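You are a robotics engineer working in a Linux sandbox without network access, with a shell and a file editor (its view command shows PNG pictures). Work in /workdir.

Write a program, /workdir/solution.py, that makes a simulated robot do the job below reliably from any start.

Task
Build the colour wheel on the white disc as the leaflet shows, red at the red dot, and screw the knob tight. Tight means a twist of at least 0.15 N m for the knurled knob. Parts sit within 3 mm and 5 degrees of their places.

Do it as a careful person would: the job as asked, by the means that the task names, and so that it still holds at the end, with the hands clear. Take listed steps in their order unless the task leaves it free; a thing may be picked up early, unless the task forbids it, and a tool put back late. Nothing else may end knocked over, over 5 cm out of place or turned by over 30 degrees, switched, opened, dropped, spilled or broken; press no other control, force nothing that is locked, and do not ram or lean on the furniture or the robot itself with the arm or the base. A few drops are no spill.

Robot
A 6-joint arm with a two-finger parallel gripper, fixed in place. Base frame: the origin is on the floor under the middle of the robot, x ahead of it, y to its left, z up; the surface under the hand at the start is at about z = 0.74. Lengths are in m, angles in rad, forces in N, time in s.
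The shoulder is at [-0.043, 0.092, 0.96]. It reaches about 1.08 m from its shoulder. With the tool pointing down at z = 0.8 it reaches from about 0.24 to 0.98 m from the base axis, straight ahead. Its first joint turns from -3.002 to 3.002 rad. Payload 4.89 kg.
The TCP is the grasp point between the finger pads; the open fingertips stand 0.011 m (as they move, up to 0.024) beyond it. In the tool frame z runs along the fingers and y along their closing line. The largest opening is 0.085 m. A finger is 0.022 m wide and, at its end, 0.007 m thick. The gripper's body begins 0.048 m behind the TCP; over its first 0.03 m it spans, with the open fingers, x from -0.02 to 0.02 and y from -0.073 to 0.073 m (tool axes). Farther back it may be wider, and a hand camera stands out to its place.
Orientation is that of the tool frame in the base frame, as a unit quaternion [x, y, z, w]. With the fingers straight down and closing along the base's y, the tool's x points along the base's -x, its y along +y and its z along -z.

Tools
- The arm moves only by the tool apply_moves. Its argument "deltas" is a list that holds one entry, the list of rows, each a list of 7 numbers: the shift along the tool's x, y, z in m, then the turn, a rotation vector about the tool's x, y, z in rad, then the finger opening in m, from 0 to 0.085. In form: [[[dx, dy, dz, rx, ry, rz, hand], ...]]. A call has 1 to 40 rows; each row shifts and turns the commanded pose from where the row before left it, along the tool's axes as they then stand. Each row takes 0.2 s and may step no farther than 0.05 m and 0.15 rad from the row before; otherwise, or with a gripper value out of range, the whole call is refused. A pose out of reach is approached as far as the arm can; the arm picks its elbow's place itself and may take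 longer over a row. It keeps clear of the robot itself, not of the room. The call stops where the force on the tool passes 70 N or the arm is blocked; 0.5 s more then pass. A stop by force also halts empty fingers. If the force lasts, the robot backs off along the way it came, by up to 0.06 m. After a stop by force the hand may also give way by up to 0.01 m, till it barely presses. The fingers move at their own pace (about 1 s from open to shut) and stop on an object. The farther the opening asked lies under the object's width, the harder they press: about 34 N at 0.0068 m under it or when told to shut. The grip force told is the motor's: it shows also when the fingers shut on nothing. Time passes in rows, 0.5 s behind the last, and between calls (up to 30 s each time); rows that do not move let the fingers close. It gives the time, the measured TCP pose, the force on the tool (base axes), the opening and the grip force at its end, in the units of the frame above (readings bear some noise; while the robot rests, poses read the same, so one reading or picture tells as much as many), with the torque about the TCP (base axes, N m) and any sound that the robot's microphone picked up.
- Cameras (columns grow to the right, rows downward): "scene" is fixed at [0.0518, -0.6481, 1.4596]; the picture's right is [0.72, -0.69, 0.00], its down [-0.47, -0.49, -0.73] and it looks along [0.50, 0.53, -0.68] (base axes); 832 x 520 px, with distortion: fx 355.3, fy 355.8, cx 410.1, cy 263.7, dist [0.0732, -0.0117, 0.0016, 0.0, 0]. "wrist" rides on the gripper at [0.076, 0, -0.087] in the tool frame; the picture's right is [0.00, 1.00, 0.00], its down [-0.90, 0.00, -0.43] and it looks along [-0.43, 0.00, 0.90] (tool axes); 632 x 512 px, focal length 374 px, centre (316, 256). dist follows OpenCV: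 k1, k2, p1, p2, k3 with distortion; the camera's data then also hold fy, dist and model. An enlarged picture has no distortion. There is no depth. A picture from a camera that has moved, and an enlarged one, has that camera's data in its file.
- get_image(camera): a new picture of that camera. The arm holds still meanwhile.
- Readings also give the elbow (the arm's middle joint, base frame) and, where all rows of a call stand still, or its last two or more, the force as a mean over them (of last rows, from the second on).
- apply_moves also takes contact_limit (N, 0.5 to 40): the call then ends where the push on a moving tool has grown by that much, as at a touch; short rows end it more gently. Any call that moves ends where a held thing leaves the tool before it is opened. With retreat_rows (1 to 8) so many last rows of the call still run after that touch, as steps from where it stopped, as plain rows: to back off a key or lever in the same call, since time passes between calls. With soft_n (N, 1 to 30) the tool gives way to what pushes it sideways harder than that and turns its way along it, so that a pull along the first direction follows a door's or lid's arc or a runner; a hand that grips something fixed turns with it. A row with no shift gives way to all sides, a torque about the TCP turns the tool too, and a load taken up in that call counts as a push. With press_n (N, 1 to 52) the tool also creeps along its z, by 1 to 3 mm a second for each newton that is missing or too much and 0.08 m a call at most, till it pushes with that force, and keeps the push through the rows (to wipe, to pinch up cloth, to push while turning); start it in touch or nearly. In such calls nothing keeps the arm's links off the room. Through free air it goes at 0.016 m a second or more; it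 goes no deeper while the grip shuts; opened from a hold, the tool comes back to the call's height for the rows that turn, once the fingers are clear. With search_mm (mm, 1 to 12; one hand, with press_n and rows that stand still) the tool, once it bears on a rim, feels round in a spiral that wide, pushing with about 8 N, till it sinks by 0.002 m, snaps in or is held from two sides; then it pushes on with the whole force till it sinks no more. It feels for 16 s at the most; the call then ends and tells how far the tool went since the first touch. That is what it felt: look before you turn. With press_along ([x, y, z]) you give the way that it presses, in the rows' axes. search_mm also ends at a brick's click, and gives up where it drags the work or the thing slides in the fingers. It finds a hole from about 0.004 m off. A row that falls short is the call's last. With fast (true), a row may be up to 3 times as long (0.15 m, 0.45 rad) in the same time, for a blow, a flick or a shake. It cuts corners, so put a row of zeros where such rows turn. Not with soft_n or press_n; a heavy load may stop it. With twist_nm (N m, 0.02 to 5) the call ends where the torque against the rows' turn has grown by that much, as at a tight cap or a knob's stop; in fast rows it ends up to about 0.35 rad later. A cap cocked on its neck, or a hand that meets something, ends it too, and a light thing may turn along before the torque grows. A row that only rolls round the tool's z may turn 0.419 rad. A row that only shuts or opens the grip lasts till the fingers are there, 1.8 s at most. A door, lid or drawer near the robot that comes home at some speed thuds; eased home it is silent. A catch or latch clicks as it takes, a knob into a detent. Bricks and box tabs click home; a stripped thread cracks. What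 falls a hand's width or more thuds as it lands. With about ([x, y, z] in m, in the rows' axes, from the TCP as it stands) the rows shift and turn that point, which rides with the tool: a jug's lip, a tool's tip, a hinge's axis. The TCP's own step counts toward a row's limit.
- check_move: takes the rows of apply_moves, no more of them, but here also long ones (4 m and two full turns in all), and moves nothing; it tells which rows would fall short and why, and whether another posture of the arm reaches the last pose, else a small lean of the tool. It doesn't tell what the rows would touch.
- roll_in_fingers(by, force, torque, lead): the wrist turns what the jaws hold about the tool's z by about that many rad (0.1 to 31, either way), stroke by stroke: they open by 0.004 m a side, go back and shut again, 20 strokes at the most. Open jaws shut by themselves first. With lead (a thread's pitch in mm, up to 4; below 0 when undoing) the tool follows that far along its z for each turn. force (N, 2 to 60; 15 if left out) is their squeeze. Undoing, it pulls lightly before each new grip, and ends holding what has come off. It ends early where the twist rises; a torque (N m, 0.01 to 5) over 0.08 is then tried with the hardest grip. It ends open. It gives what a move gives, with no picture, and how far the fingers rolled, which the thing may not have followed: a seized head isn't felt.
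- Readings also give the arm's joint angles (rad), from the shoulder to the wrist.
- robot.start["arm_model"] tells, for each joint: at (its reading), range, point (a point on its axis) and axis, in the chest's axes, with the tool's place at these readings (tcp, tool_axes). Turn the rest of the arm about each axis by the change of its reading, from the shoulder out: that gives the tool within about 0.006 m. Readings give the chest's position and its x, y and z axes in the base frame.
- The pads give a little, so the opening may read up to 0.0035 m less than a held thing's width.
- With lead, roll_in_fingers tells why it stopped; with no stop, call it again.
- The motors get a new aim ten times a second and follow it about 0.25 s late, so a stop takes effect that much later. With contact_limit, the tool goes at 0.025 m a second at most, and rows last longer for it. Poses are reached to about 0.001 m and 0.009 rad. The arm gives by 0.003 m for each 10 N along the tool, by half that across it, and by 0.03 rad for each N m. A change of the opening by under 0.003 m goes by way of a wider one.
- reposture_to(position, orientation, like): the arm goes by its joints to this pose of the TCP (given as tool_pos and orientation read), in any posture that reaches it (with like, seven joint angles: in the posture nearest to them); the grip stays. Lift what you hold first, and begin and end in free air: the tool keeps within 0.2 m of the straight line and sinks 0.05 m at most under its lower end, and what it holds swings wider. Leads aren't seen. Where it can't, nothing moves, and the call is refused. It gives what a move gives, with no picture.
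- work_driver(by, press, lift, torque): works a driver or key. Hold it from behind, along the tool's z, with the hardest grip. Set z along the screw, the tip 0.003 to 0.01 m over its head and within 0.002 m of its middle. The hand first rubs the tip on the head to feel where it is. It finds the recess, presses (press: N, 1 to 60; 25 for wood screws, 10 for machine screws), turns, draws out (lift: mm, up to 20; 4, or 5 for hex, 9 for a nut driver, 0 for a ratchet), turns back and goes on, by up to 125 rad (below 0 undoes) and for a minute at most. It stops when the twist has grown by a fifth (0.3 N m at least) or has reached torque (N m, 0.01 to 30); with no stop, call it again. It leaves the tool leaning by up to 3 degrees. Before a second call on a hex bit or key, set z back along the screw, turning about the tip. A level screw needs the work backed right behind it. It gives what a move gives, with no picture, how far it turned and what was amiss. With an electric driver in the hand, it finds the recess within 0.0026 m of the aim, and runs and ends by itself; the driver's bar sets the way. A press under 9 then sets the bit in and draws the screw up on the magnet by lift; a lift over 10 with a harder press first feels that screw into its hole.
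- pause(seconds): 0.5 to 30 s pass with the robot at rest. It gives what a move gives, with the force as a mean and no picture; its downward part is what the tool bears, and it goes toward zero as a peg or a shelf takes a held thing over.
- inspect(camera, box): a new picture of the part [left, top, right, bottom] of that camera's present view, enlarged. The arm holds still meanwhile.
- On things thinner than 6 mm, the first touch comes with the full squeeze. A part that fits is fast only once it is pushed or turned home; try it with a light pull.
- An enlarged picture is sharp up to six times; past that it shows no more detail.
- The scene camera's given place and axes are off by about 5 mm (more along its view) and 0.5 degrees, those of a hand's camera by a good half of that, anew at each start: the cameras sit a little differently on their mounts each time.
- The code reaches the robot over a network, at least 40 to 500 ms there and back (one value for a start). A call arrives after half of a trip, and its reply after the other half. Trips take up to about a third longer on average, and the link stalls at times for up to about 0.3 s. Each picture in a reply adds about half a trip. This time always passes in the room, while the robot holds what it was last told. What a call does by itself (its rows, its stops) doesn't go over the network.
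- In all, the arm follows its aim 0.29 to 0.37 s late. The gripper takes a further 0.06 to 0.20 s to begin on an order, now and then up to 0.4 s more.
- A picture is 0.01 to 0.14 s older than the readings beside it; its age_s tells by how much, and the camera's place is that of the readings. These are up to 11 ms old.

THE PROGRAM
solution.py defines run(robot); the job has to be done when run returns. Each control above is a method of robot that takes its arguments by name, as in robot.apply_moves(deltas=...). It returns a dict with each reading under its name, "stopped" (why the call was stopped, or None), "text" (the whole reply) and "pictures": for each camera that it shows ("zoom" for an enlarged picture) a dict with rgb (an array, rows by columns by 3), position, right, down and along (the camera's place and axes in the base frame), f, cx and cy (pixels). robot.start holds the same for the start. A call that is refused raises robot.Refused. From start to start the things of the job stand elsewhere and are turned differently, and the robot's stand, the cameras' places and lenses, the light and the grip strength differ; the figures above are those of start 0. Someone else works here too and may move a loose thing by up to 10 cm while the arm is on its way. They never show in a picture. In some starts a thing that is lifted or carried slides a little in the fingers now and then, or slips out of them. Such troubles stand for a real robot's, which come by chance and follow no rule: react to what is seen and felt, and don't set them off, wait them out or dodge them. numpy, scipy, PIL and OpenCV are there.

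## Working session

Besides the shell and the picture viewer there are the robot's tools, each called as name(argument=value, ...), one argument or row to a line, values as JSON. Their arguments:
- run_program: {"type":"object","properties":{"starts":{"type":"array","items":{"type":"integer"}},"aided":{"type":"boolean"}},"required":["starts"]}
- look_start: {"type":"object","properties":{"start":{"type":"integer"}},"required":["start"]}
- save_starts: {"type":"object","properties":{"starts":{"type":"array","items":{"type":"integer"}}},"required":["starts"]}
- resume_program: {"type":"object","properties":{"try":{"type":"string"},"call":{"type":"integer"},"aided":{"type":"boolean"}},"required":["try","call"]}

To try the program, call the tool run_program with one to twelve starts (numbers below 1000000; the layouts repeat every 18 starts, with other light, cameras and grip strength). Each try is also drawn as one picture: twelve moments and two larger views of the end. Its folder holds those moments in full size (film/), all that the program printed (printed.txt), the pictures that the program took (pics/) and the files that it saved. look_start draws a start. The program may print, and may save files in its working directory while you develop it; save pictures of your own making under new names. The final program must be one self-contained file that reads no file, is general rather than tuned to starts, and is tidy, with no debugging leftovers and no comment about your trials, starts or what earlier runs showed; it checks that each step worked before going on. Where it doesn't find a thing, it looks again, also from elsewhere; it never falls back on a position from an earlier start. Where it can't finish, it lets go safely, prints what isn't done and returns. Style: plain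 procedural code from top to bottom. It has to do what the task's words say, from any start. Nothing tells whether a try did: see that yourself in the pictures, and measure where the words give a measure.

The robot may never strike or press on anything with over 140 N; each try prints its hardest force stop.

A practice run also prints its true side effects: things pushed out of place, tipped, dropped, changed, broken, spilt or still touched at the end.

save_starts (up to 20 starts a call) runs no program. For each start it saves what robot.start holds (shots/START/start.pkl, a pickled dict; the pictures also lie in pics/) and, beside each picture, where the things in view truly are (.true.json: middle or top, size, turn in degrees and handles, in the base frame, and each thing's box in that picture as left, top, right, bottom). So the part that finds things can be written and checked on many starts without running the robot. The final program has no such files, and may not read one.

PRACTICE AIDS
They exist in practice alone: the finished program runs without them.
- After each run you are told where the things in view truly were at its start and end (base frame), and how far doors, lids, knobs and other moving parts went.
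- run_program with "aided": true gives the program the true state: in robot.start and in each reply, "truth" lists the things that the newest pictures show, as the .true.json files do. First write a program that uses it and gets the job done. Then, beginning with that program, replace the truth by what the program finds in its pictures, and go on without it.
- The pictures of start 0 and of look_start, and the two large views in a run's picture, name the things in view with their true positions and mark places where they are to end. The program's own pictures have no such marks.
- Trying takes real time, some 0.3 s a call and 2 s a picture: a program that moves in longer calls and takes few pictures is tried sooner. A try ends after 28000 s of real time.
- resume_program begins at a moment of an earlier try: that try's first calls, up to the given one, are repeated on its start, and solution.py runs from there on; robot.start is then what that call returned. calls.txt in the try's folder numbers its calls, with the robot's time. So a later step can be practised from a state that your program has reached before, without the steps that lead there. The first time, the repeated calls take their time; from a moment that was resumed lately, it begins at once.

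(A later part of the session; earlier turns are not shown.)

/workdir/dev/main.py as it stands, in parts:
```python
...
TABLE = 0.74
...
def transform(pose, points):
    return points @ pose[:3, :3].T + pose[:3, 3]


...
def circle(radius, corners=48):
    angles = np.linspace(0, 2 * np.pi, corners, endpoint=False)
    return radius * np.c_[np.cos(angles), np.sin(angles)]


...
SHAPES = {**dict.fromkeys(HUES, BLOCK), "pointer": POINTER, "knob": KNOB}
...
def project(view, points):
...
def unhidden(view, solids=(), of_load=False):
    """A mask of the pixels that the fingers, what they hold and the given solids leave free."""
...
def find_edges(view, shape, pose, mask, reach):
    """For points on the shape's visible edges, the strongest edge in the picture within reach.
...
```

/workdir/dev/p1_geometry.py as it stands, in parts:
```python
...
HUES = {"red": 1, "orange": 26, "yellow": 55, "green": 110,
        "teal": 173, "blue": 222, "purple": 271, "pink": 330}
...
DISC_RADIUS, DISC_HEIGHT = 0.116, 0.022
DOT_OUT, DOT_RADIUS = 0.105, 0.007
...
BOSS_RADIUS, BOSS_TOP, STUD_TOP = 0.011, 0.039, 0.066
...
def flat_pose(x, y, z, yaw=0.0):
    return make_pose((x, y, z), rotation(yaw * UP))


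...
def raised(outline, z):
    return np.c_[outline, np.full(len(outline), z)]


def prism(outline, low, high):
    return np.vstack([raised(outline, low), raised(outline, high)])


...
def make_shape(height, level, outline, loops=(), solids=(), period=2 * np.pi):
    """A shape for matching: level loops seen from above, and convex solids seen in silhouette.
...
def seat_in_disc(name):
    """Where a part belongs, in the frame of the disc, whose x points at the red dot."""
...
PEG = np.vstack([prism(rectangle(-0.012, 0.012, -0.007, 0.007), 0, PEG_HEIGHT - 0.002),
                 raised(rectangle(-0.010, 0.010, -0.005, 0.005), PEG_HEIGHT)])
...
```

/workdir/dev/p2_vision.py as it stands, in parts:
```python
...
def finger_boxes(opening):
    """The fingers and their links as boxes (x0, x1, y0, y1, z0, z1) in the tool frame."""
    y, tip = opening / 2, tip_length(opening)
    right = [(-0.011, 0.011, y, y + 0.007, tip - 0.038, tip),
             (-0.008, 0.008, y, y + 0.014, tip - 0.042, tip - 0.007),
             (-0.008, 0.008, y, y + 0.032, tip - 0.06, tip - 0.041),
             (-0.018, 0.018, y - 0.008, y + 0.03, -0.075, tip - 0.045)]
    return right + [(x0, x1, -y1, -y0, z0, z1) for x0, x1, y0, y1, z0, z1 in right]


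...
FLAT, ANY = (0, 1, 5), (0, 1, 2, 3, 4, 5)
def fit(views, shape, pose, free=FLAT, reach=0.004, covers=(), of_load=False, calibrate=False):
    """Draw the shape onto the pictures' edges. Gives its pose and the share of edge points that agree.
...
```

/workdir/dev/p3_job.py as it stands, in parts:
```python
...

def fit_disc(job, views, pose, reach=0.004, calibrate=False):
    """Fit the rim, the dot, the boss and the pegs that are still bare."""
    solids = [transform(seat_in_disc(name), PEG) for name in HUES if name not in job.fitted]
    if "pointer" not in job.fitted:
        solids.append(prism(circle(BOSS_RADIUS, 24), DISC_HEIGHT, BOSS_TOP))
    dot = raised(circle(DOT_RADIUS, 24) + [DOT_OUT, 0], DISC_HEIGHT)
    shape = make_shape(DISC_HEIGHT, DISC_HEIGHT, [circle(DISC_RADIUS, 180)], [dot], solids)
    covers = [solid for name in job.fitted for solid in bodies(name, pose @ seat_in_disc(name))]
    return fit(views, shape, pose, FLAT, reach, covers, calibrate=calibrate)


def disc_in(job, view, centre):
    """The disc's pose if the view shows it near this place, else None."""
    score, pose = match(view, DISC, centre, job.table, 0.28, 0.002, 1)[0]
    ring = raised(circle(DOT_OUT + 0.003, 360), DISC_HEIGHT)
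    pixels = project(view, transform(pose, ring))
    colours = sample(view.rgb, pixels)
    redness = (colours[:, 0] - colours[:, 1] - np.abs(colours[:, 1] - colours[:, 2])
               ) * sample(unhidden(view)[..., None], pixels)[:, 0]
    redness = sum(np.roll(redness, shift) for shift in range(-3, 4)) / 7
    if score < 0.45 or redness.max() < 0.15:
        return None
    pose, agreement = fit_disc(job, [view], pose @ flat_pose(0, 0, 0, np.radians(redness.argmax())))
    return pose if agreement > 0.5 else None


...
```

```bash
cd /workdir; python3 - <<'E'
s=open('dev/p3_job.py').read()
s=s.replace('def fit_disc(job, views, pose, reach=0.004, calibrate=False):','def fit_disc(job, views, pose, free=FLAT, reach=0.004, calibrate=False):')
s=s.replace('return fit(views, shape, pose, FLAT, reach, covers, calibrate=calibrate)','return fit(views, shape, pose, free, reach, covers, calibrate=calibrate)')
s=s.replace('''    pose, agreement = fit_disc(job, [view], pose @ flat_pose(0, 0, 0, np.radians(redness.argmax())))
    return pose if agreement > 0.5 else None''','''    pose = pose @ flat_pose(0, 0, 0, np.radians(redness.argmax()))
    return pose if fit_disc(job, [view], pose, ANY, 0.007)[1] > 0.5 else None''')
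s=s.replace('if score < 0.45 or redness','if score < 0.3 or redness')
open('dev/p3_job.py','w').write(s)
E
cat > dev/b.sh <<'E'
cd /workdir; cat dev/p1_geometry.py dev/p2_vision.py dev/p3_job.py > dev/main.py; cat dev/main.py dev/hooks.py > solution.py; python3 -c "import ast;ast.parse(open('solution.py').read())"; python3 -m pyflakes dev/main.py 2>/dev/null
E
sh dev/b.sh; python3 dev/t_mask.py
```

```text
[[-0.62932039  0.77714596  0.          0.746     ]
 [-0.77714596 -0.62932039  0.          0.3       ]
 [ 0.          0.          1.          0.74      ]
 [ 0.          0.          0.          1.        ]] 0.2642228603363037
[0.74327718 0.29944911 0.74      ] -128.53148815869042 0.8657100809418691 [  0.6720757   -1.83740944   6.2620591    3.01663203  -0.29646749
  -0.75063698 -10.30260167] 0.7386066913604736
[-0.01065442  0.08126694  0.        ] -128.53272644311159 0.9555236728837877
[ 0.06980824 -0.0668133   0.        ] -128.52772668686666 0.8943661971830986
[ 0.02470186 -0.0152537   0.        ] -128.54734263073206 0.8788732394366198
[-0.18798942 -0.00354753  0.        ] -128.52655772858486 0.8690851735015773
[0.17962675 0.01678616 0.        ] -128.5238414269097 0.7658536585365854
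[-0.24066882  0.2324841   0.        ] -128.53237154625506 0.824390243902439
namespace(frame=array([[ 0.73056614, -0.68284194,  0.        ,  0.74327718],
       [ 0.68284194,  0.73056614,  0.        ,  0.29944911],
       [ 0.        ,  0.        ,  1.        ,  0.74      ],
       [ 0.        ,  0.        ,  0.        ,  1.        ]]), front=np.float64(0.14967136718578058), left=np.float64(0.1271221227568409), right=np.float64(-0.123910142974817))
{'red': (array([0.89341054, 0.11476281]), np.float64(-47.48678461086616)), 'knob': (array([0.65490669, 0.10658253]), np.float64(0.0))} 1.7251255512237549
[0.23, 0.661, 0.0, 1.229, 1.894, 1.573, -0.553] 0.22978577349517504 -0.5542571663277309 0.149037818077985 0.149189403939749
[0.22, 0.696, 0.0, 1.248, 1.943, 1.569, -2.135] 0.2201565813359428 -2.1355452844803158 0.15338670720117498 0.15368513965983865
[0.243, 0.681, 0.0, 1.279, 1.958, 1.569, 1.03] 0.2417922827050628 1.0295295041777859 0.16193322129224097 0.16114813340658685
[0.232, 0.719, 0.0, 1.295, 2.012, 1.567, 2.327] 0.2312079034617905 2.325577601511645 0.16497845569384717 0.16506152374965155
[0.234, 0.74, 0.0, 1.311, 2.047, 1.573, 0.234] 0.2336903119362978 0.23369031193629786 0.16864112223232486 0.1690164700319522
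[0.234, 0.74, 0.0, 1.312, 2.053, 1.574, -1.337] 0.2333401353399511 -1.3374561914549454 0.16939465108478347 0.16926502812788458
[0.234, 0.74, 0.0, 1.312, 2.053, 1.574, -1.337] 0.2333401353399511 -1.3374561914549454 0.16939465108478347 0.16926502812788458
```

View /workdir/dev/a.png

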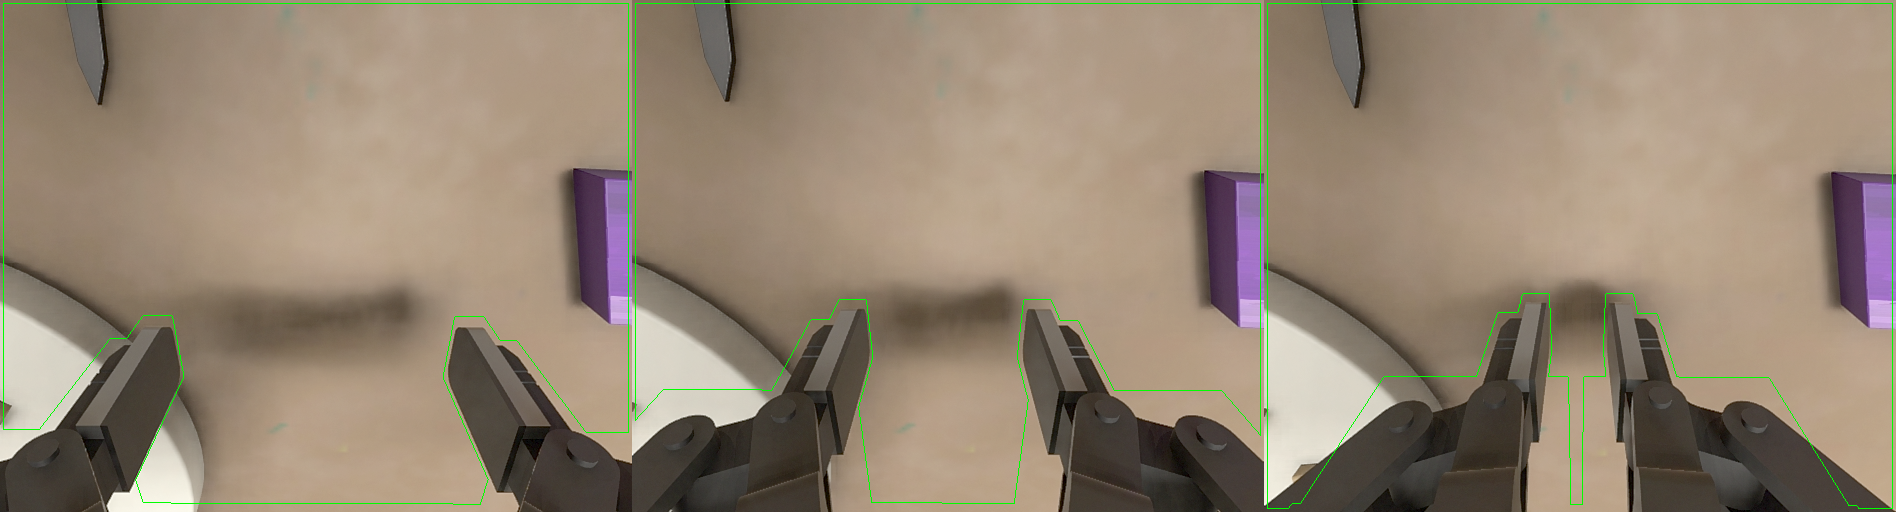

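```bash
cd /workdir; python3 - <<'E'
s=open('dev/p2_vision.py').read()
s=s.replace('''             (-0.018, 0.018, y - 0.008, y + 0.03, -0.075, tip - 0.045)]''','''             (-0.018, 0.018, y - 0.008, y + 0.03, -0.075, tip - 0.045),
             (-0.008, 0.008, y, 0.062 + y / 4, -0.09, tip - 0.066)]''')
open('dev/p2_vision.py','w').write(s)
E
sh dev/b.sh
```

```text
(no output)
```

run_program(
  starts=[0],
  aided=true,
)

```text
start 0: the program crashed; ended at 758 s after 451 calls; force stops 0; side effects: none; picture: runs/011_start0/film.png
truly, at the start (base frame, m): wheel disc middle [0.7, 0.375, 0.773], turned -45.0 degrees; red colour block middle [0.504, 0.168, 0.748], turned 89.0 degrees; orange colour block middle [0.457, 0.469, 0.748], turned -99.0 degrees; yellow colour block middle [0.896, 0.26, 0.748], turned -172.0 degrees; green colour block middle [0.375, 0.538, 0.748], turned 73.0 degrees; teal colour block middle [0.737, 0.152, 0.748], turned 7.0 degrees; blue colour block middle [0.568, 0.614, 0.748], turned -138.0 degrees; purple colour block middle [0.61, 0.516, 0.748], turned -124.0 degrees; pink colour block middle [0.843, 0.087, 0.748], turned -59.0 degrees; three-armed pointer middle [0.455, 0.277, 0.747], turned 49.0 degrees; knurled knob middle [0.618, 0.239, 0.748], turned 113.0 degrees
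truly, at the end (base frame, m): wheel disc middle [0.7, 0.375, 0.773], turned -45.0 degrees; red colour block middle [0.653, 0.328, 0.77], turned 135.0 degrees; orange colour block middle [0.634, 0.375, 0.77], turned 90.0 degrees; yellow colour block middle [0.653, 0.421, 0.77], turned 45.0 degrees; green colour block middle [0.7, 0.441, 0.77], turned 0.0 degrees; teal colour block middle [0.746, 0.422, 0.77], turned -44.0 degrees; blue colour block middle [0.766, 0.375, 0.77], turned -90.0 degrees; purple colour block middle [0.746, 0.328, 0.77], turned -135.0 degrees; pink colour block middle [0.7, 0.309, 0.77], turned -180.0 degrees; three-armed pointer middle [0.832, 0.235, 0.747], turned -17.0 degrees; knurled knob middle [0.618, 0.239, 0.748], turned 113.0 degrees; leaflet middle [0.923, 0.489, 0.873], turned -46.0 degrees; thumb nut middle [0.99, 0.078, 0.748], turned -45.0 degrees; pressure block middle [0.94, 0.029, 0.747], turned -41.0 degrees; brass spacer middle [0.894, -0.017, 0.746], turned -50.0 degrees; thumb nut middle [1.032, 0.036, 0.748], turned -45.0 degrees
 t=704
      parts_in (0.2800) = {pointer:<833.9 247.9 740.0 y13.5 t0.0>}
  > pick_up (pointer) t=706
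    plan_grip (pointer) = ((0.0000, (0, 0), 0.0000, 0.0220, 0.0340, 0.0058, True), 0.0000, True)
    fit pick_up (V86) <834.0 248.3 740.0 y13.5 t0.0> d [0.2 0.3 0. ] [ 0.  0. -0.] ag 0.65 
  pick_up (pointer) = True
  > put_in (pointer) t=714
    fit check_hold (V87) <699.6 375.6 817.9 y-15.1 t0.2> d [ 0.4 -0.1  0. ] [-0.   0.   0.2] ag 0.49 
  put_in (pointer) = False
  > set_aside () t=719
    free_spot () = <514.7 347.1 770.7 y-147.8 t0.2>
    ! t=728 <515.3 346.8 770.3 y-148.0 t0.2> F [-0.1, 0.2, 0.5] w 0.0213 stopped in row 25: the force on the tool changed by as much as was asked; the commanded pose now lies on the r []
    let_go <150.0 -110.5 -39.4 y166.5 t0.1> [-0.1, 0.2, 0.5] tool tilt 0.2 roll -8
    > locate (pointer) t=730
      parts_in (0.2800) = {pointer:<514.7 346.1 740.0 y32.3 t0.0>, knob:<618.6 239.2 740.0 y0.0 t0.0>}
  > pick_up (pointer) t=732
    plan_grip (pointer) = ((0.0000, (0, 0), 0.0000, 0.0220, 0.0340, 0.0058, True), 0.0000, True)
    fit pick_up (V89) <515.2 346.2 740.0 y32.2 t0.0> d [ 0.6 -0.2  0. ] [ 0.   0.  -0.1] ag 0.68 
  pick_up (pointer) = True
  > put_in (pointer) t=740
    fit check_hold (V90) <700.2 374.1 819.0 y-14.6 t0.3> d [ 0.6 -0.3  0. ] [-0.  -0.   0.3] ag 0.45 
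  put_in (pointer) = False
  > set_aside () t=744
    free_spot () = <835.1 247.2 769.5 y-167.5 t0.3>
    ! t=754 <835.7 247.3 769.6 y-167.4 t0.3> F [-0.4, -0.5, -0.1] w 0.0211 stopped in row 26: the force on the tool changed by as much as was asked; the commanded pose now lies on the r []
    let_go <-5.4 186.4 -38.9 y147.7 t0.1> [-0.4, -0.5, -0.1] tool tilt 0.3 roll -4
    > locate (pointer) t=756
      parts_in (0.2800) = {pointer:<834.7 247.0 740.0 y13.5 t0.0>}
cpu 34 pictures 92
Traceback (most recent call last):
  File "solution.py", line 1090, in run
    try: _run(robot)
         ~~~~^^^^^^^
  File "solution.py", line 1034, in run
    fit_part(job, name)
    ~~~~~~~~^^^^^^^^^^^
  File "solution.py", line 1057, in g
    try: r=f(*a,**k)
           ~^^^^^^^^
  File "solution.py", line 1013, in fit_part
    raise RuntimeError(f"the {name} part could not be put in its place")
RuntimeError: the pointer part could not be put in its place
```

```bash
cd /workdir; head -150 runs/011_start0/printed.txt | cut -c1-330
```

```text
> calibrate () t=0
  > find_disc () t=0
      fit fit_disc (V0) <699.0 378.5 740.7 y-134.9 t0.3> d [ 0.4 -1.1  0.7] [-0.3 -0.1  0.1] ag 0.96 
    disc_in () = <700.0 378.0 740.0 y-135.0 t0.0>
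  find_disc () = V0
  fit fit_disc (V0, V1, V2, V3) <699.6 374.7 740.0 y-134.7 t0.0> d [2.7 2.  0. ] [0.  0.  0.3] ag 0.90 [-2.8 -1.5 -0.2 -1.4 -2.  -5.6  1.2]
> survey () t=16
  find_leaflet () = leaflet {frame:<699.6 374.7 740.0 y43.4 t0.0>, front:0.1494, left:0.1424, right:-0.3189}
  parts_in (0.4200) = {orange:<455.9 468.2 740.0 y-98.6 t0.0>, purple:<609.1 515.7 740.0 y-124.1 t0.0>, pink:<845.5 87.0 740.0 y-58.7 t0.0>, teal:<738.7 151.3 740.0 y7.7 t0.0>, blue:<565.9 614.6 740.0 y-137.8 t0.0>, knob:<618.1 238.7 740.0 y0.0 t0.0>}
  parts_in (0.4200) = {yellow:<895.5 260.7 740.0 y-171.7 t0.0>}
  parts_in (0.4200) = {green:<374.6 537.5 740.0 y73.0 t0.0>}
  parts_in (0.4200) = {red:<503.7 167.5 740.0 y89.8 t0.0>, pointer:<443.5 285.0 740.0 y79.4 t0.0>}
> fit_part (red) t=34
  > pick_up (red) t=34
    plan_grip (red) = ((0, (0, 0), 3.1416, 0.0520, 0.0630, 0.0040, True), -0.0000, True)
    fit pick_up (V8) <503.5 167.8 740.0 y89.8 t0.0> d [0.3 0.2 0. ] [ 0.  0. -0.] ag 0.82 
  pick_up (red) = True
  > put_in (red) t=45
    fit check_hold (V9) <653.8 326.6 791.2 y135.5 t0.1> d [-0.2  0.4  0. ] [-0.  -0.   0.7] ag 0.80 
    fit fit_disc (V9) <699.1 375.5 740.0 y-134.7 t0.0> d [-0.3 -0.9  0. ] [ 0.  0. -0.] ag 0.59 
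    > find_disc () t=49
        fit fit_disc (V10) <699.4 374.7 739.9 y-134.7 t0.2> d [ 0.1 -0.2 -0.1] [-0.1 -0.2  0.3] ag 0.96 
      disc_in () = <699.6 374.7 740.0 y-135.0 t0.0>
    find_disc () = V10
    fit check_hold (V11) <652.3 327.9 789.7 y135.2 t0.1> d [ 0.  -0.5  0. ] [ 0.  -0.   0.2] ag 0.72 
    fit fit_disc (V11) <699.1 375.6 740.0 y-134.7 t0.0> d [-0.3 -1.   0. ] [0.  0.  0.3] ag 0.58 
    > find_disc () t=58
        fit fit_disc (V12) <699.5 374.7 740.0 y-134.7 t0.2> d [-0.  -0.1  0. ] [-0.1 -0.2  0.3] ag 0.97 
      disc_in () = <699.6 374.7 740.0 y-135.0 t0.0>
    find_disc () = V12
    fit check_hold (V13) <652.0 327.4 790.0 y134.7 t0.1> d [0.3 0.5 0. ] [ 0.   0.  -0.6] ag 0.85 
    fit fit_disc (V13) <699.0 375.5 740.0 y-134.7 t0.0> d [-0.1 -1.   0. ] [0.  0.  0.3] ag 0.66 
    ! t=74 <653.8 328.1 786.4 y134.8 t0.3> F [1.2, -0.7, 0.6] w 0.0522 stopped in row 7: the force on the tool changed by as much as was asked; the commanded pose now lies on the ro []
    let_go <-0.6 -0.0 0.1 y-0.3 t0.1> [1.2, -0.7, 0.6] tool tilt 0.3 roll 63
  put_in (red) = True
  fit fit_disc (V14) <699.6 374.6 740.0 y-134.7 t0.0> d [0.1 1.1 0. ] [0. 0. 0.] ag 0.89 
  offset_from_seat (red) = (0.0003, 0.0022)
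> fit_part (orange) t=80
  > pick_up (orange) t=80
    plan_grip (orange) = ((0, (0, 0), 3.1416, 0.0520, 0.0630, 0.0040, True), 0.0000, True)
    fit pick_up (V15) <457.4 468.9 740.0 y-98.7 t0.0> d [-1.   1.3  0. ] [ 0.   0.  -0.1] ag 0.82 
  pick_up (orange) = True
  > put_in (orange) t=90
    fit check_hold (V16) <633.5 372.7 789.8 y91.3 t0.2> d [-0.5  0.1 -0. ] [ 0. -0.  1.] ag 0.66 
  put_in (orange) = False
  > set_aside () t=98
    free_spot () = <515.0 406.8 764.4 y139.3 t0.3>
    ! t=106 <514.8 407.7 764.3 y139.1 t0.6> F [-0.3, -1.4, 0.0] w 0.052 stopped in row 18: the force on the tool changed by as much as was asked; the commanded pose now lies on the r []
    let_go <34.1 119.0 -22.1 y48.7 t0.3> [-0.3, -1.4, 0.0] tool tilt 0.6 roll 70
    > locate (orange) t=107
      parts_in (0.2800) = {purple:<610.2 516.7 740.0 y-124.0 t0.0>, orange:<514.3 408.3 740.0 y139.5 t0.0>, green:<373.8 537.8 740.0 y73.1 t0.0>, pointer:<445.0 284.9 740.0 y79.8 t0.0>, knob:<619.2 239.2 740.0 y0.0 t0.0>}
  > pick_up (orange) t=112
    plan_grip (orange) = ((0, (0, 0), 0, 0.0520, 0.0630, 0.0040, True), -0.0000, True)
    fit pick_up (V18) <514.1 408.2 740.0 y139.5 t0.0> d [0.1 0.2 0. ] [ 0.  0. -0.] ag 0.77 
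  pick_up (orange) = True
  > put_in (orange) t=126
    fit check_hold (V19) <633.6 374.4 789.9 y90.7 t0.4> d [0.4 0.2 0. ] [0.  0.  0.5] ag 0.55 
  put_in (orange) = False
  > set_aside () t=130
    free_spot () = <514.7 406.9 764.4 y-120.9 t0.2>
    ! t=137 <514.0 407.1 764.3 y-121.0 t0.2> F [-0.1, -0.4, 0.9] w 0.0518 stopped in row 18: the force on the tool changed by as much as was asked; the commanded pose now lies on the r []
    let_go <33.6 119.5 -22.1 y-31.6 t0.2> [-0.1, -0.4, 0.9] tool tilt 0.2 roll -30
    > locate (orange) t=138
      parts_in (0.2800) = {purple:<610.2 516.4 740.0 y-123.9 t0.0>, orange:<514.2 407.0 740.0 y59.0 t0.0>, green:<373.9 537.5 740.0 y73.2 t0.0>, pointer:<445.0 284.6 740.0 y79.8 t0.0>, knob:<619.2 238.9 740.0 y0.0 t0.0>}
  > pick_up (orange) t=142
    plan_grip (orange) = ((0, (0, 0), 0, 0.0520, 0.0630, 0.0040, True), 0.0000, True)
    fit pick_up (V21) <514.2 407.1 740.0 y59.0 t0.0> d [ 0.1 -0.   0. ] [0. 0. 0.] ag 0.90 
  pick_up (orange) = True
  > put_in (orange) t=152
    fit check_hold (V22) <633.5 376.3 789.4 y90.7 t0.3> d [0.6 0.2 0. ] [0.  0.  0.2] ag 0.75 
    fit fit_disc (V22) <699.9 374.9 740.0 y-134.4 t0.0> d [-0.4  0.   0. ] [0.  0.  0.3] ag 0.66 
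    ! t=162 <633.7 374.2 793.0 y-90.2 t0.7> F [-0.4, 2.5, -2.2] w 0.0518 stopped in row 6: the force on the tool changed by as much as was asked; the commanded pose now lies on the ro []
    fit check_hold (V23) <634.1 373.3 789.8 y90.9 t0.1> d [-0.4  0.   0. ] [ 0.   0.  -0.1] ag 0.80 
    fit fit_disc (V23) <700.0 374.7 740.0 y-134.3 t0.0> d [0.1 0.1 0. ] [0.  0.  0.1] ag 0.68 
    ! t=173 <633.9 374.1 793.3 y-90.2 t0.3> F [-1.0, 0.9, -0.4] w 0.0518 stopped in row 6: the force on the tool changed by as much as was asked; the commanded pose now lies on the ro []
    > feel_down (orange) t=173
      ! t=175 <634.0 374.1 787.5 y-90.2 t0.2> F [-0.4, 0.6, 1.1] w 0.0518 stopped in row 5: it sank and bears again, or is held from two sides; the commanded pose is now the measured o ['the tool went since the first touch: [-0.0002, 0.0004, -0.0057]']
    let_go <0.6 0.2 0.2 y-0.3 t0.1> [-0.4, 0.6, 1.1] tool tilt 0.2 roll -68
  put_in (orange) = True
  fit fit_disc (V24) <699.5 374.5 740.0 y-134.6 t0.0> d [ 0.5 -0.2  0. ] [ 0.   0.  -0.3] ag 0.90 
  offset_from_seat (orange) = (0.0002, 0.0044)
> fit_part (yellow) t=181
  > pick_up (yellow) t=181
    plan_grip (yellow) = ((0, (0, 0), 3.1416, 0.0520, 0.0630, 0.0040, True), 0.0000, True)
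    fit pick_up (V25) <895.4 259.8 740.0 y-171.9 t0.0> d [0.3 0.8 0. ] [ 0.   0.  -0.2] ag 0.69 
  pick_up (yellow) = True
  > put_in (yellow) t=193
    fit check_hold (V26) <651.8 420.7 789.1 y46.6 t0.2> d [-1.1 -0.2  0. ] [0.  0.  1.2] ag 0.61 
  put_in (yellow) = False
  > set_aside () t=202
    free_spot () = <514.6 427.2 764.4 y93.5 t0.0>
    ! t=210 <515.0 428.2 764.5 y93.4 t0.3> F [-1.0, 1.3, 0.5] w 0.052 stopped in row 18: the force on the tool changed by as much as was asked; the commanded pose now lies on the r []
    let_go <-91.5 102.9 -21.9 y47.7 t0.3> [-1.0, 1.3, 0.5] tool tilt 0.3 roll 118
    > locate (yellow) t=212
      parts_in (0.2800) = {purple:<610.1 516.4 740.0 y-124.0 t0.0>, green:<373.9 537.4 740.0 y73.1 t0.0>, yellow:<515.0 426.9 740.0 y93.5 t0.0>, pointer:<445.0 284.9 740.0 y79.7 t0.0>, knob:<619.3 238.9 740.0 y0.0 t0.0>}
  > pick_up (yellow) t=218
    plan_grip (yellow) = ((0, (0, 0), 0, 0.0520, 0.0630, 0.0040, True), 0.0000, True)
    fit pick_up (V28) <514.8 427.1 740.0 y93.5 t0.0> d [0.2 0.2 0. ] [0. 0. 0.] ag 0.62 
  pick_up (yellow) = True
  > put_in (yellow) t=229
    fit check_hold (V29) <652.5 420.1 790.1 y45.0 t0.3> d [-0.3 -0.1  0. ] [ 0.  -0.  -0.1] ag 0.70 
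  put_in (yellow) = False
  > set_aside () t=233
    free_spot () = <514.8 427.0 764.3 y-166.9 t0.1>
    ! t=240 <514.5 427.5 764.3 y-166.9 t0.4> F [0.6, 0.1, 0.5] w 0.0519 stopped in row 18: the force on the tool changed by as much as was asked; the commanded pose now lies on the r []
    let_go <-92.2 103.0 -22.0 y-32.6 t0.3> [0.6, 0.1, 0.5] tool tilt 0.4 roll 18
    > locate (yellow) t=241
      parts_in (0.2800) = {purple:<609.8 516.1 740.0 y-124.0 t0.0>, green:<373.8 537.3 740.0 y73.0 t0.0>, yellow:<513.9 427.3 740.0 y12.9 t0.0>, pointer:<444.7 284.8 740.0 y79.7 t0.0>, knob:<618.8 238.8 740.0 y0.0 t0.0>}
  > pick_up (yellow) t=245
    plan_grip (yellow) = ((0, (0, 0), 0, 0.0520, 0.0630, 0.0040, True), 0.0000, True)
    fit pick_up (V31) <514.0 427.5 740.0 y12.9 t0.0> d [0.1 0.2 0. ] [0. 0. 0.] ag 0.55 
    > locate (yellow) t=249
      parts_in (0.2800) = {purple:<610.4 516.3 740.0 y-124.0 t0.0>, yellow:<514.5 427.4 740.0 y12.9 t0.0>, green:<374.2 537.3 740.0 y73.1 t0.0>, pointer:<445.3 284.8 740.0 y79.7 t0.0>, knob:<619.5 238.8 740.0 y0.0 t0.0>}
  pick_up (yellow) = False
  > pick_up (yellow) t=252
    plan_grip (yellow) = ((0, (0, 0), 0, 0.0520, 0.0630, 0.0040, True), 0.0000, True)
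    fit pick_up (V33) <513.9 427.5 740.0 y12.9 t0.0> d [-0.5  0.3  0. ] [0.  0.  0.1] ag 0.57 
    > locate (yellow) t=256
      parts_in (0.2800) = {purple:<610.2 516.2 740.0 y-124.0 t0.0>, yellow:<514.3 427.4 740.0 y12.9 t0.0>, green:<374.0 537.4 740.0 y73.1 t0.0>, pointer:<445.0 284.8 740.0 y79.7 t0.0>, knob:<619.2 238.9 740.0 y0.0 t0.0>}
  pick_up (yellow) = False
  > pick_up (yellow) t=259
    plan_grip (yellow) = ((0, (0, 0), 0, 0.0520, 0.0630, 0.0040, True), 0.0000, True)
    fit pick_up (V35) <514.1 427.6 740.0 y12.9 t0.0> d [-0.1  0.2  0. ] [0. 0. 0.] ag 0.81 
  pick_up (yellow) = True
  > put_in (yellow) t=268
    fit check_hold (V36) <651.9 420.3 790.1 y45.3 t0.4> d [0.3 0.2 0. ] [-0.  -0.   0.2] ag 0.75 
    fit fit_disc (V36) <700.0 374.8 740.0 y-134.3 t0.0> d [-0.6  0.2  0. ] [0.  0.  0.3] ag 0.65 
    ! t=280 <653.0 421.3 786.6 y-134.7 t0.3> F [-0.4, 0.2, 0.6] w 0.0521 stopped in row 7: the force on the tool changed by as much as was asked; the commanded pose now lies on the ro []
    let_go <0.7 0.3 0.0 y-0.2 t0.2> [-0.4, 0.2, 0.6] tool tilt 0.3 roll -20
  put_in (yellow) = True
  fit fit_disc (V37) <699.4 374.8 740.0 y-134.6 t0.0> d [ 0.4 -0.5  0. ] [ 0.   0.  -0.2] ag 0.91 
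  offset_from_seat (yellow) = (0.0002, 0.0006)
> fit_part (green) t=285
  > pick_up (green) t=285
    plan_grip (green) = ((0, (0, 0), 0, 0.0520, 0.0630, 0.0040, True), 0.0000, True)
    fit pick_up (V38) <375.3 537.8 740.0 y73.1 t0.0> d [ 0.7 -1.2  0. ] [0. 0. 0.] ag 0.91 
  pick_up (green) = True
  > put_in (green) t=294
    fit check_hold (V39) <698.9 442.1 790.5 y0.6 t0.4> d [0.5 0.1 0. ] [ 0.   0.  -0.1] ag 0.64 
  put_in (green) = False
  > set_aside () t=299
    free_spot () = <514.7 447.0 764.5 y-129.9 t0.4>
    ! t=307 <515.3 446.8 764.4 y-130.2 t0.2> F [0.0, 0.8, 0.6] w 0.0521 stopped in row 18: the force on the tool changed by as much as was asked; the commanded pose now lies on the r []
    let_go <-183.5 7.3 -22.1 y49.9 t0.3> [0.0, 0.8, 0.6] tool tilt 0.2 roll -17
    > locate (green) t=309
      parts_in (0.2800) = {purple:<610.2 516.4 740.0 y-123.9 t0.0>, green:<514.9 446.9 740.0 y50.3 t0.0>}
  > pick_up (green) t=312
    plan_grip (green) = ((0, (0, 0), 0, 0.0520, 0.0630, 0.0040, True), 0.0000, True)
    fit pick_up (V41) <515.0 446.7 740.0 y50.2 t0.0> d [-0.1 -0.2  0. ] [ 0.   0.  -0.2] ag 0.90 
  pick_up (green) = True
```

View /workdir/runs/011_start0/film.png

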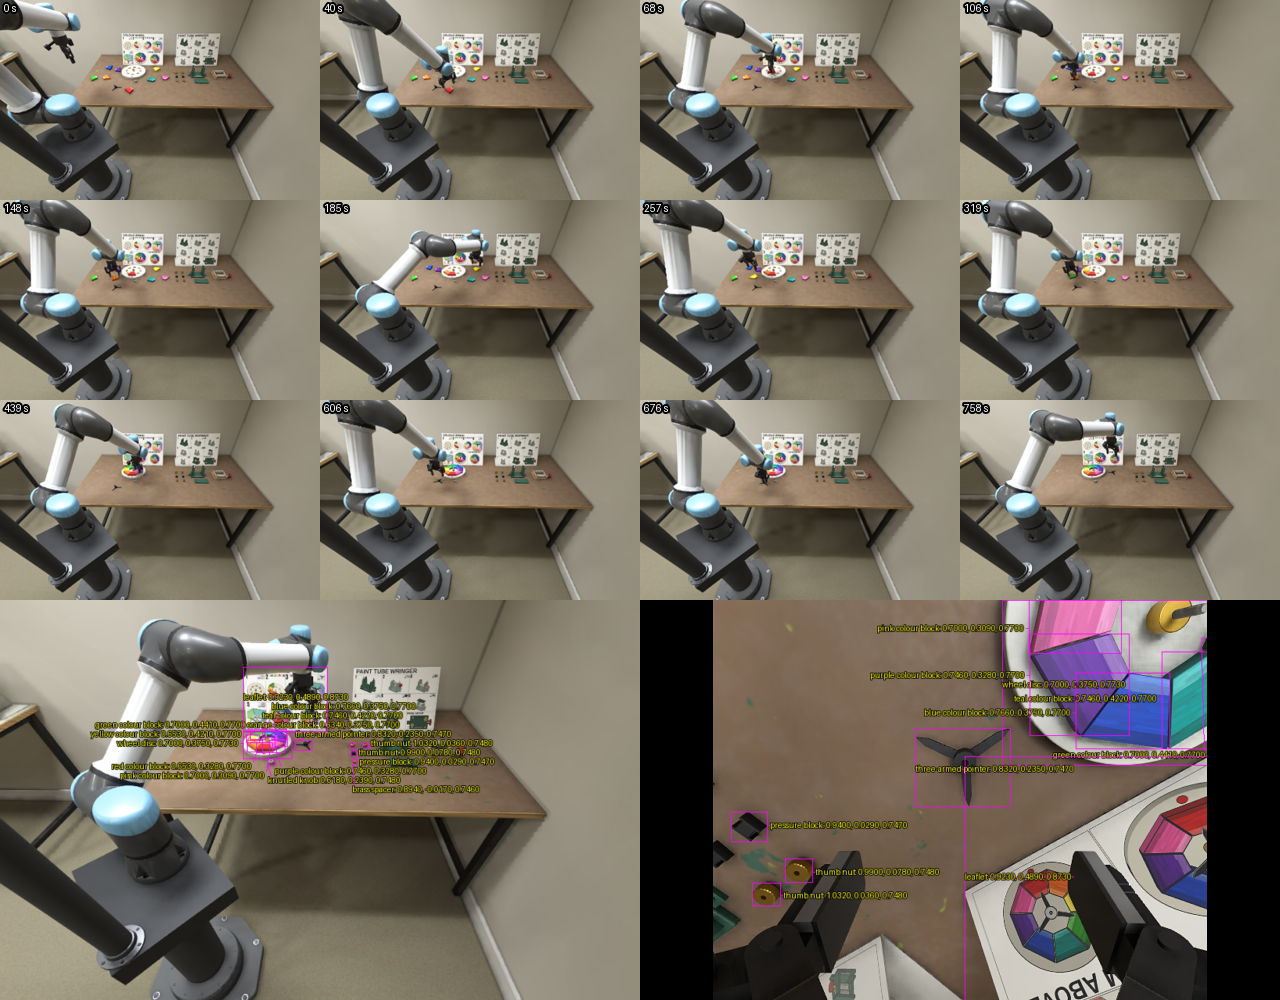

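```bash
cd /workdir; cat > dev/lib.py <<'E'
exec(open('/workdir/dev/main.py').read())
import pickle,time,glob,sys
def rundir(r): return sorted(glob.glob('/workdir/runs/%03d_*'%int(r)))[0]
def load(r):
    V=[]
    for i,d in enumerate(pickle.load(open(rundir(r)+'/views.pkl','rb'))):
        V.append(SimpleNamespace(**d,n=i))
    return V
def dec(v):
    if v.rgb.ndim<3:
        v.rgb=cv2.imdecode(v.rgb,1).astype(np.float32)/255; v.lab=cv2.cvtColor(v.rgb,cv2.COLOR_RGB2Lab)
    return v
def jobof(v): return SimpleNamespace(table=TABLE,fitted=v.fitted,disc=v.disc,leaflet=None,loose=v.loose,holding=v.holding,grip=v.grip,tool=v.tool,mount=v.mount)
def overlay(v,shape,pose,of_load=False,covers=(),sc=3,reach=0.0008,size=None,gamma=.7):
    dec(v); mask=unhidden(v,covers,of_load)
    pts,n,t,ok=find_edges(v,shape,pose,mask,reach)
    px=project(v,transform(pose,pts))
    im=cv2.resize((v.rgb**gamma*255).astype(np.uint8)[...,::-1],None,fx=sc,fy=sc,interpolation=cv2.INTER_CUBIC)
    f=lambda p:tuple(((p+.5)*sc-.5).round().astype(int).tolist())
    for a,b,o in zip(px,t,ok):
        cv2.circle(im,f(a),2,(0,255,0) if o else (0,0,255),-1)
        if o: cv2.line(im,f(a),f(b),(0,255,255),1)
    if size:
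        c=f(project(v,transform(pose,np.array([0,0,shape.level])))); im=cv2.getRectSubPix(im,size,c)
    cv2.putText(im,'V%d'%v.n,(5,20),0,.7,(255,255,255),2)
    return im
def plain(v,gamma=.8):
    im=(dec(v).rgb**gamma*255).astype(np.uint8)[...,::-1].copy(); cv2.putText(im,'V%d'%v.n,(5,20),0,.7,(0,255,255),2); return im
def mont(ims,nc,out='/workdir/dev/a.png'):
    ims=list(ims)
    while len(ims)%nc: ims.append(ims[0]*0)
    cv2.imwrite(out,np.vstack([np.hstack(ims[i:i+nc]) for i in range(0,len(ims),nc)]))
E
cat > dev/t2.py <<'E'
exec(open('dev/lib.py').read())
V=load(11); ims=[]
for i in (9,19,26,87):
    v=dec(V[i]); sh=SHAPES[v.holding]
    p,ag=fit([v],sh,v.tool@v.grip,FLAT,of_load=True); print(ag)
    ims.append(overlay(v,sh,p,True,size=(950,700)))
mont(ims,2)
E
python3 dev/t2.py
```

```text
0.8
0.5472972972972973
0.6060606060606061
0.4928571428571429
```

View /workdir/dev/a.png

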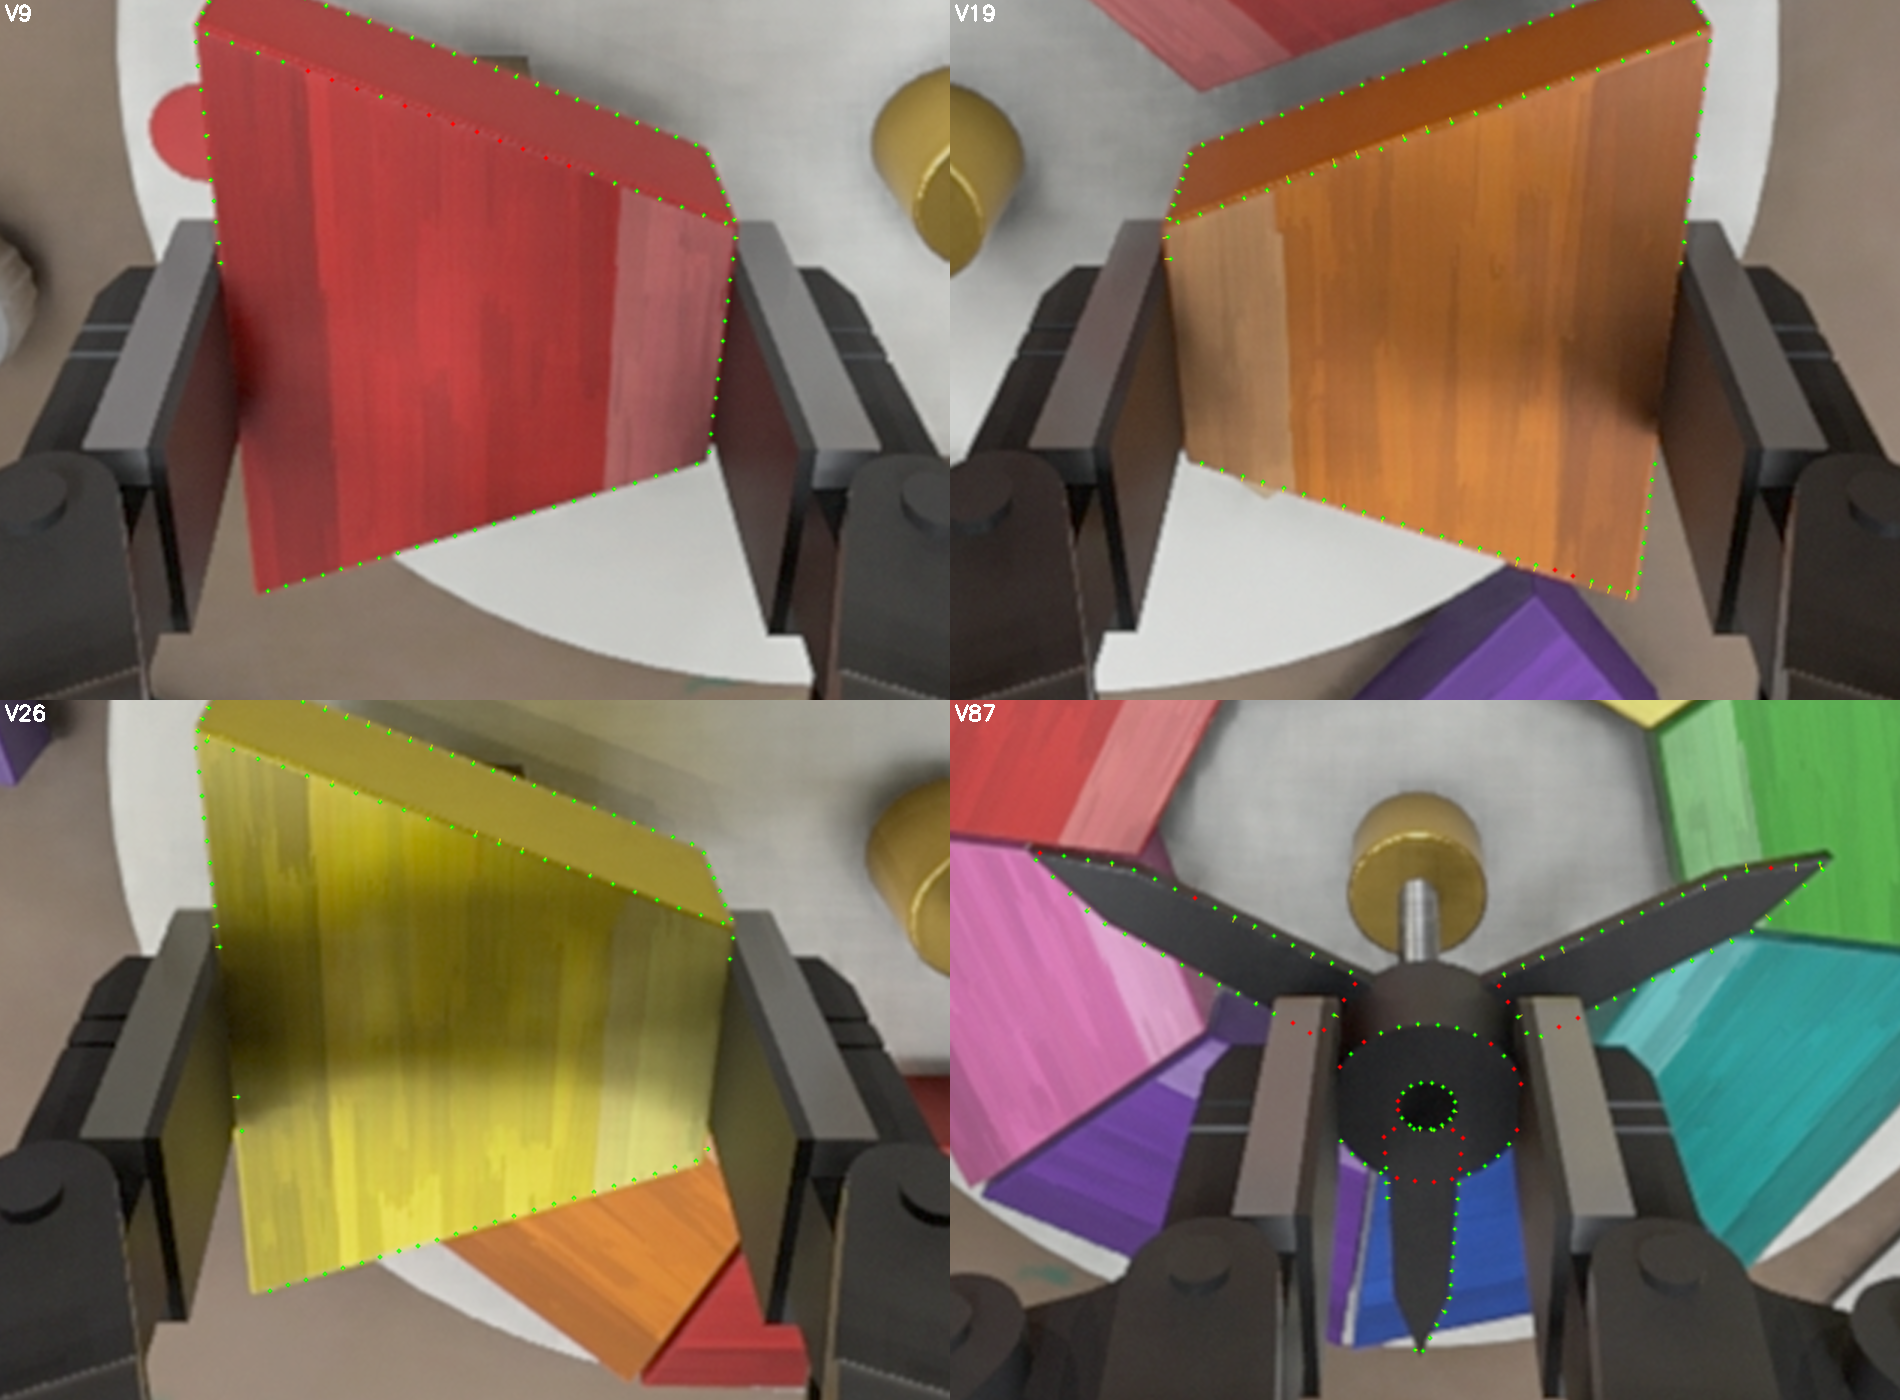

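```bash
cd /workdir; cat > dev/t2.py <<'E'
exec(open('dev/lib.py').read())
V=load(11); ims=[]
def discshape(fitted):
    solids = [transform(seat_in_disc(name), PEG) for name in HUES if name not in fitted]
    solids.append(prism(circle(BOSS_RADIUS, 24), DISC_HEIGHT, BOSS_TOP))
    dot = raised(circle(DOT_RADIUS, 24) + [DOT_OUT, 0], DISC_HEIGHT)
    return make_shape(DISC_HEIGHT, DISC_HEIGHT, [circle(DISC_RADIUS, 180)], [dot], solids)
P=V[4].disc
for i in (9,22):
    v=dec(V[i]); 
    ims.append(overlay(v,discshape(v.fitted),P,sc=3,reach=.0015)[:1000])
mont(ims,1)
E
python3 dev/t2.py
```

```text
(no output)
```

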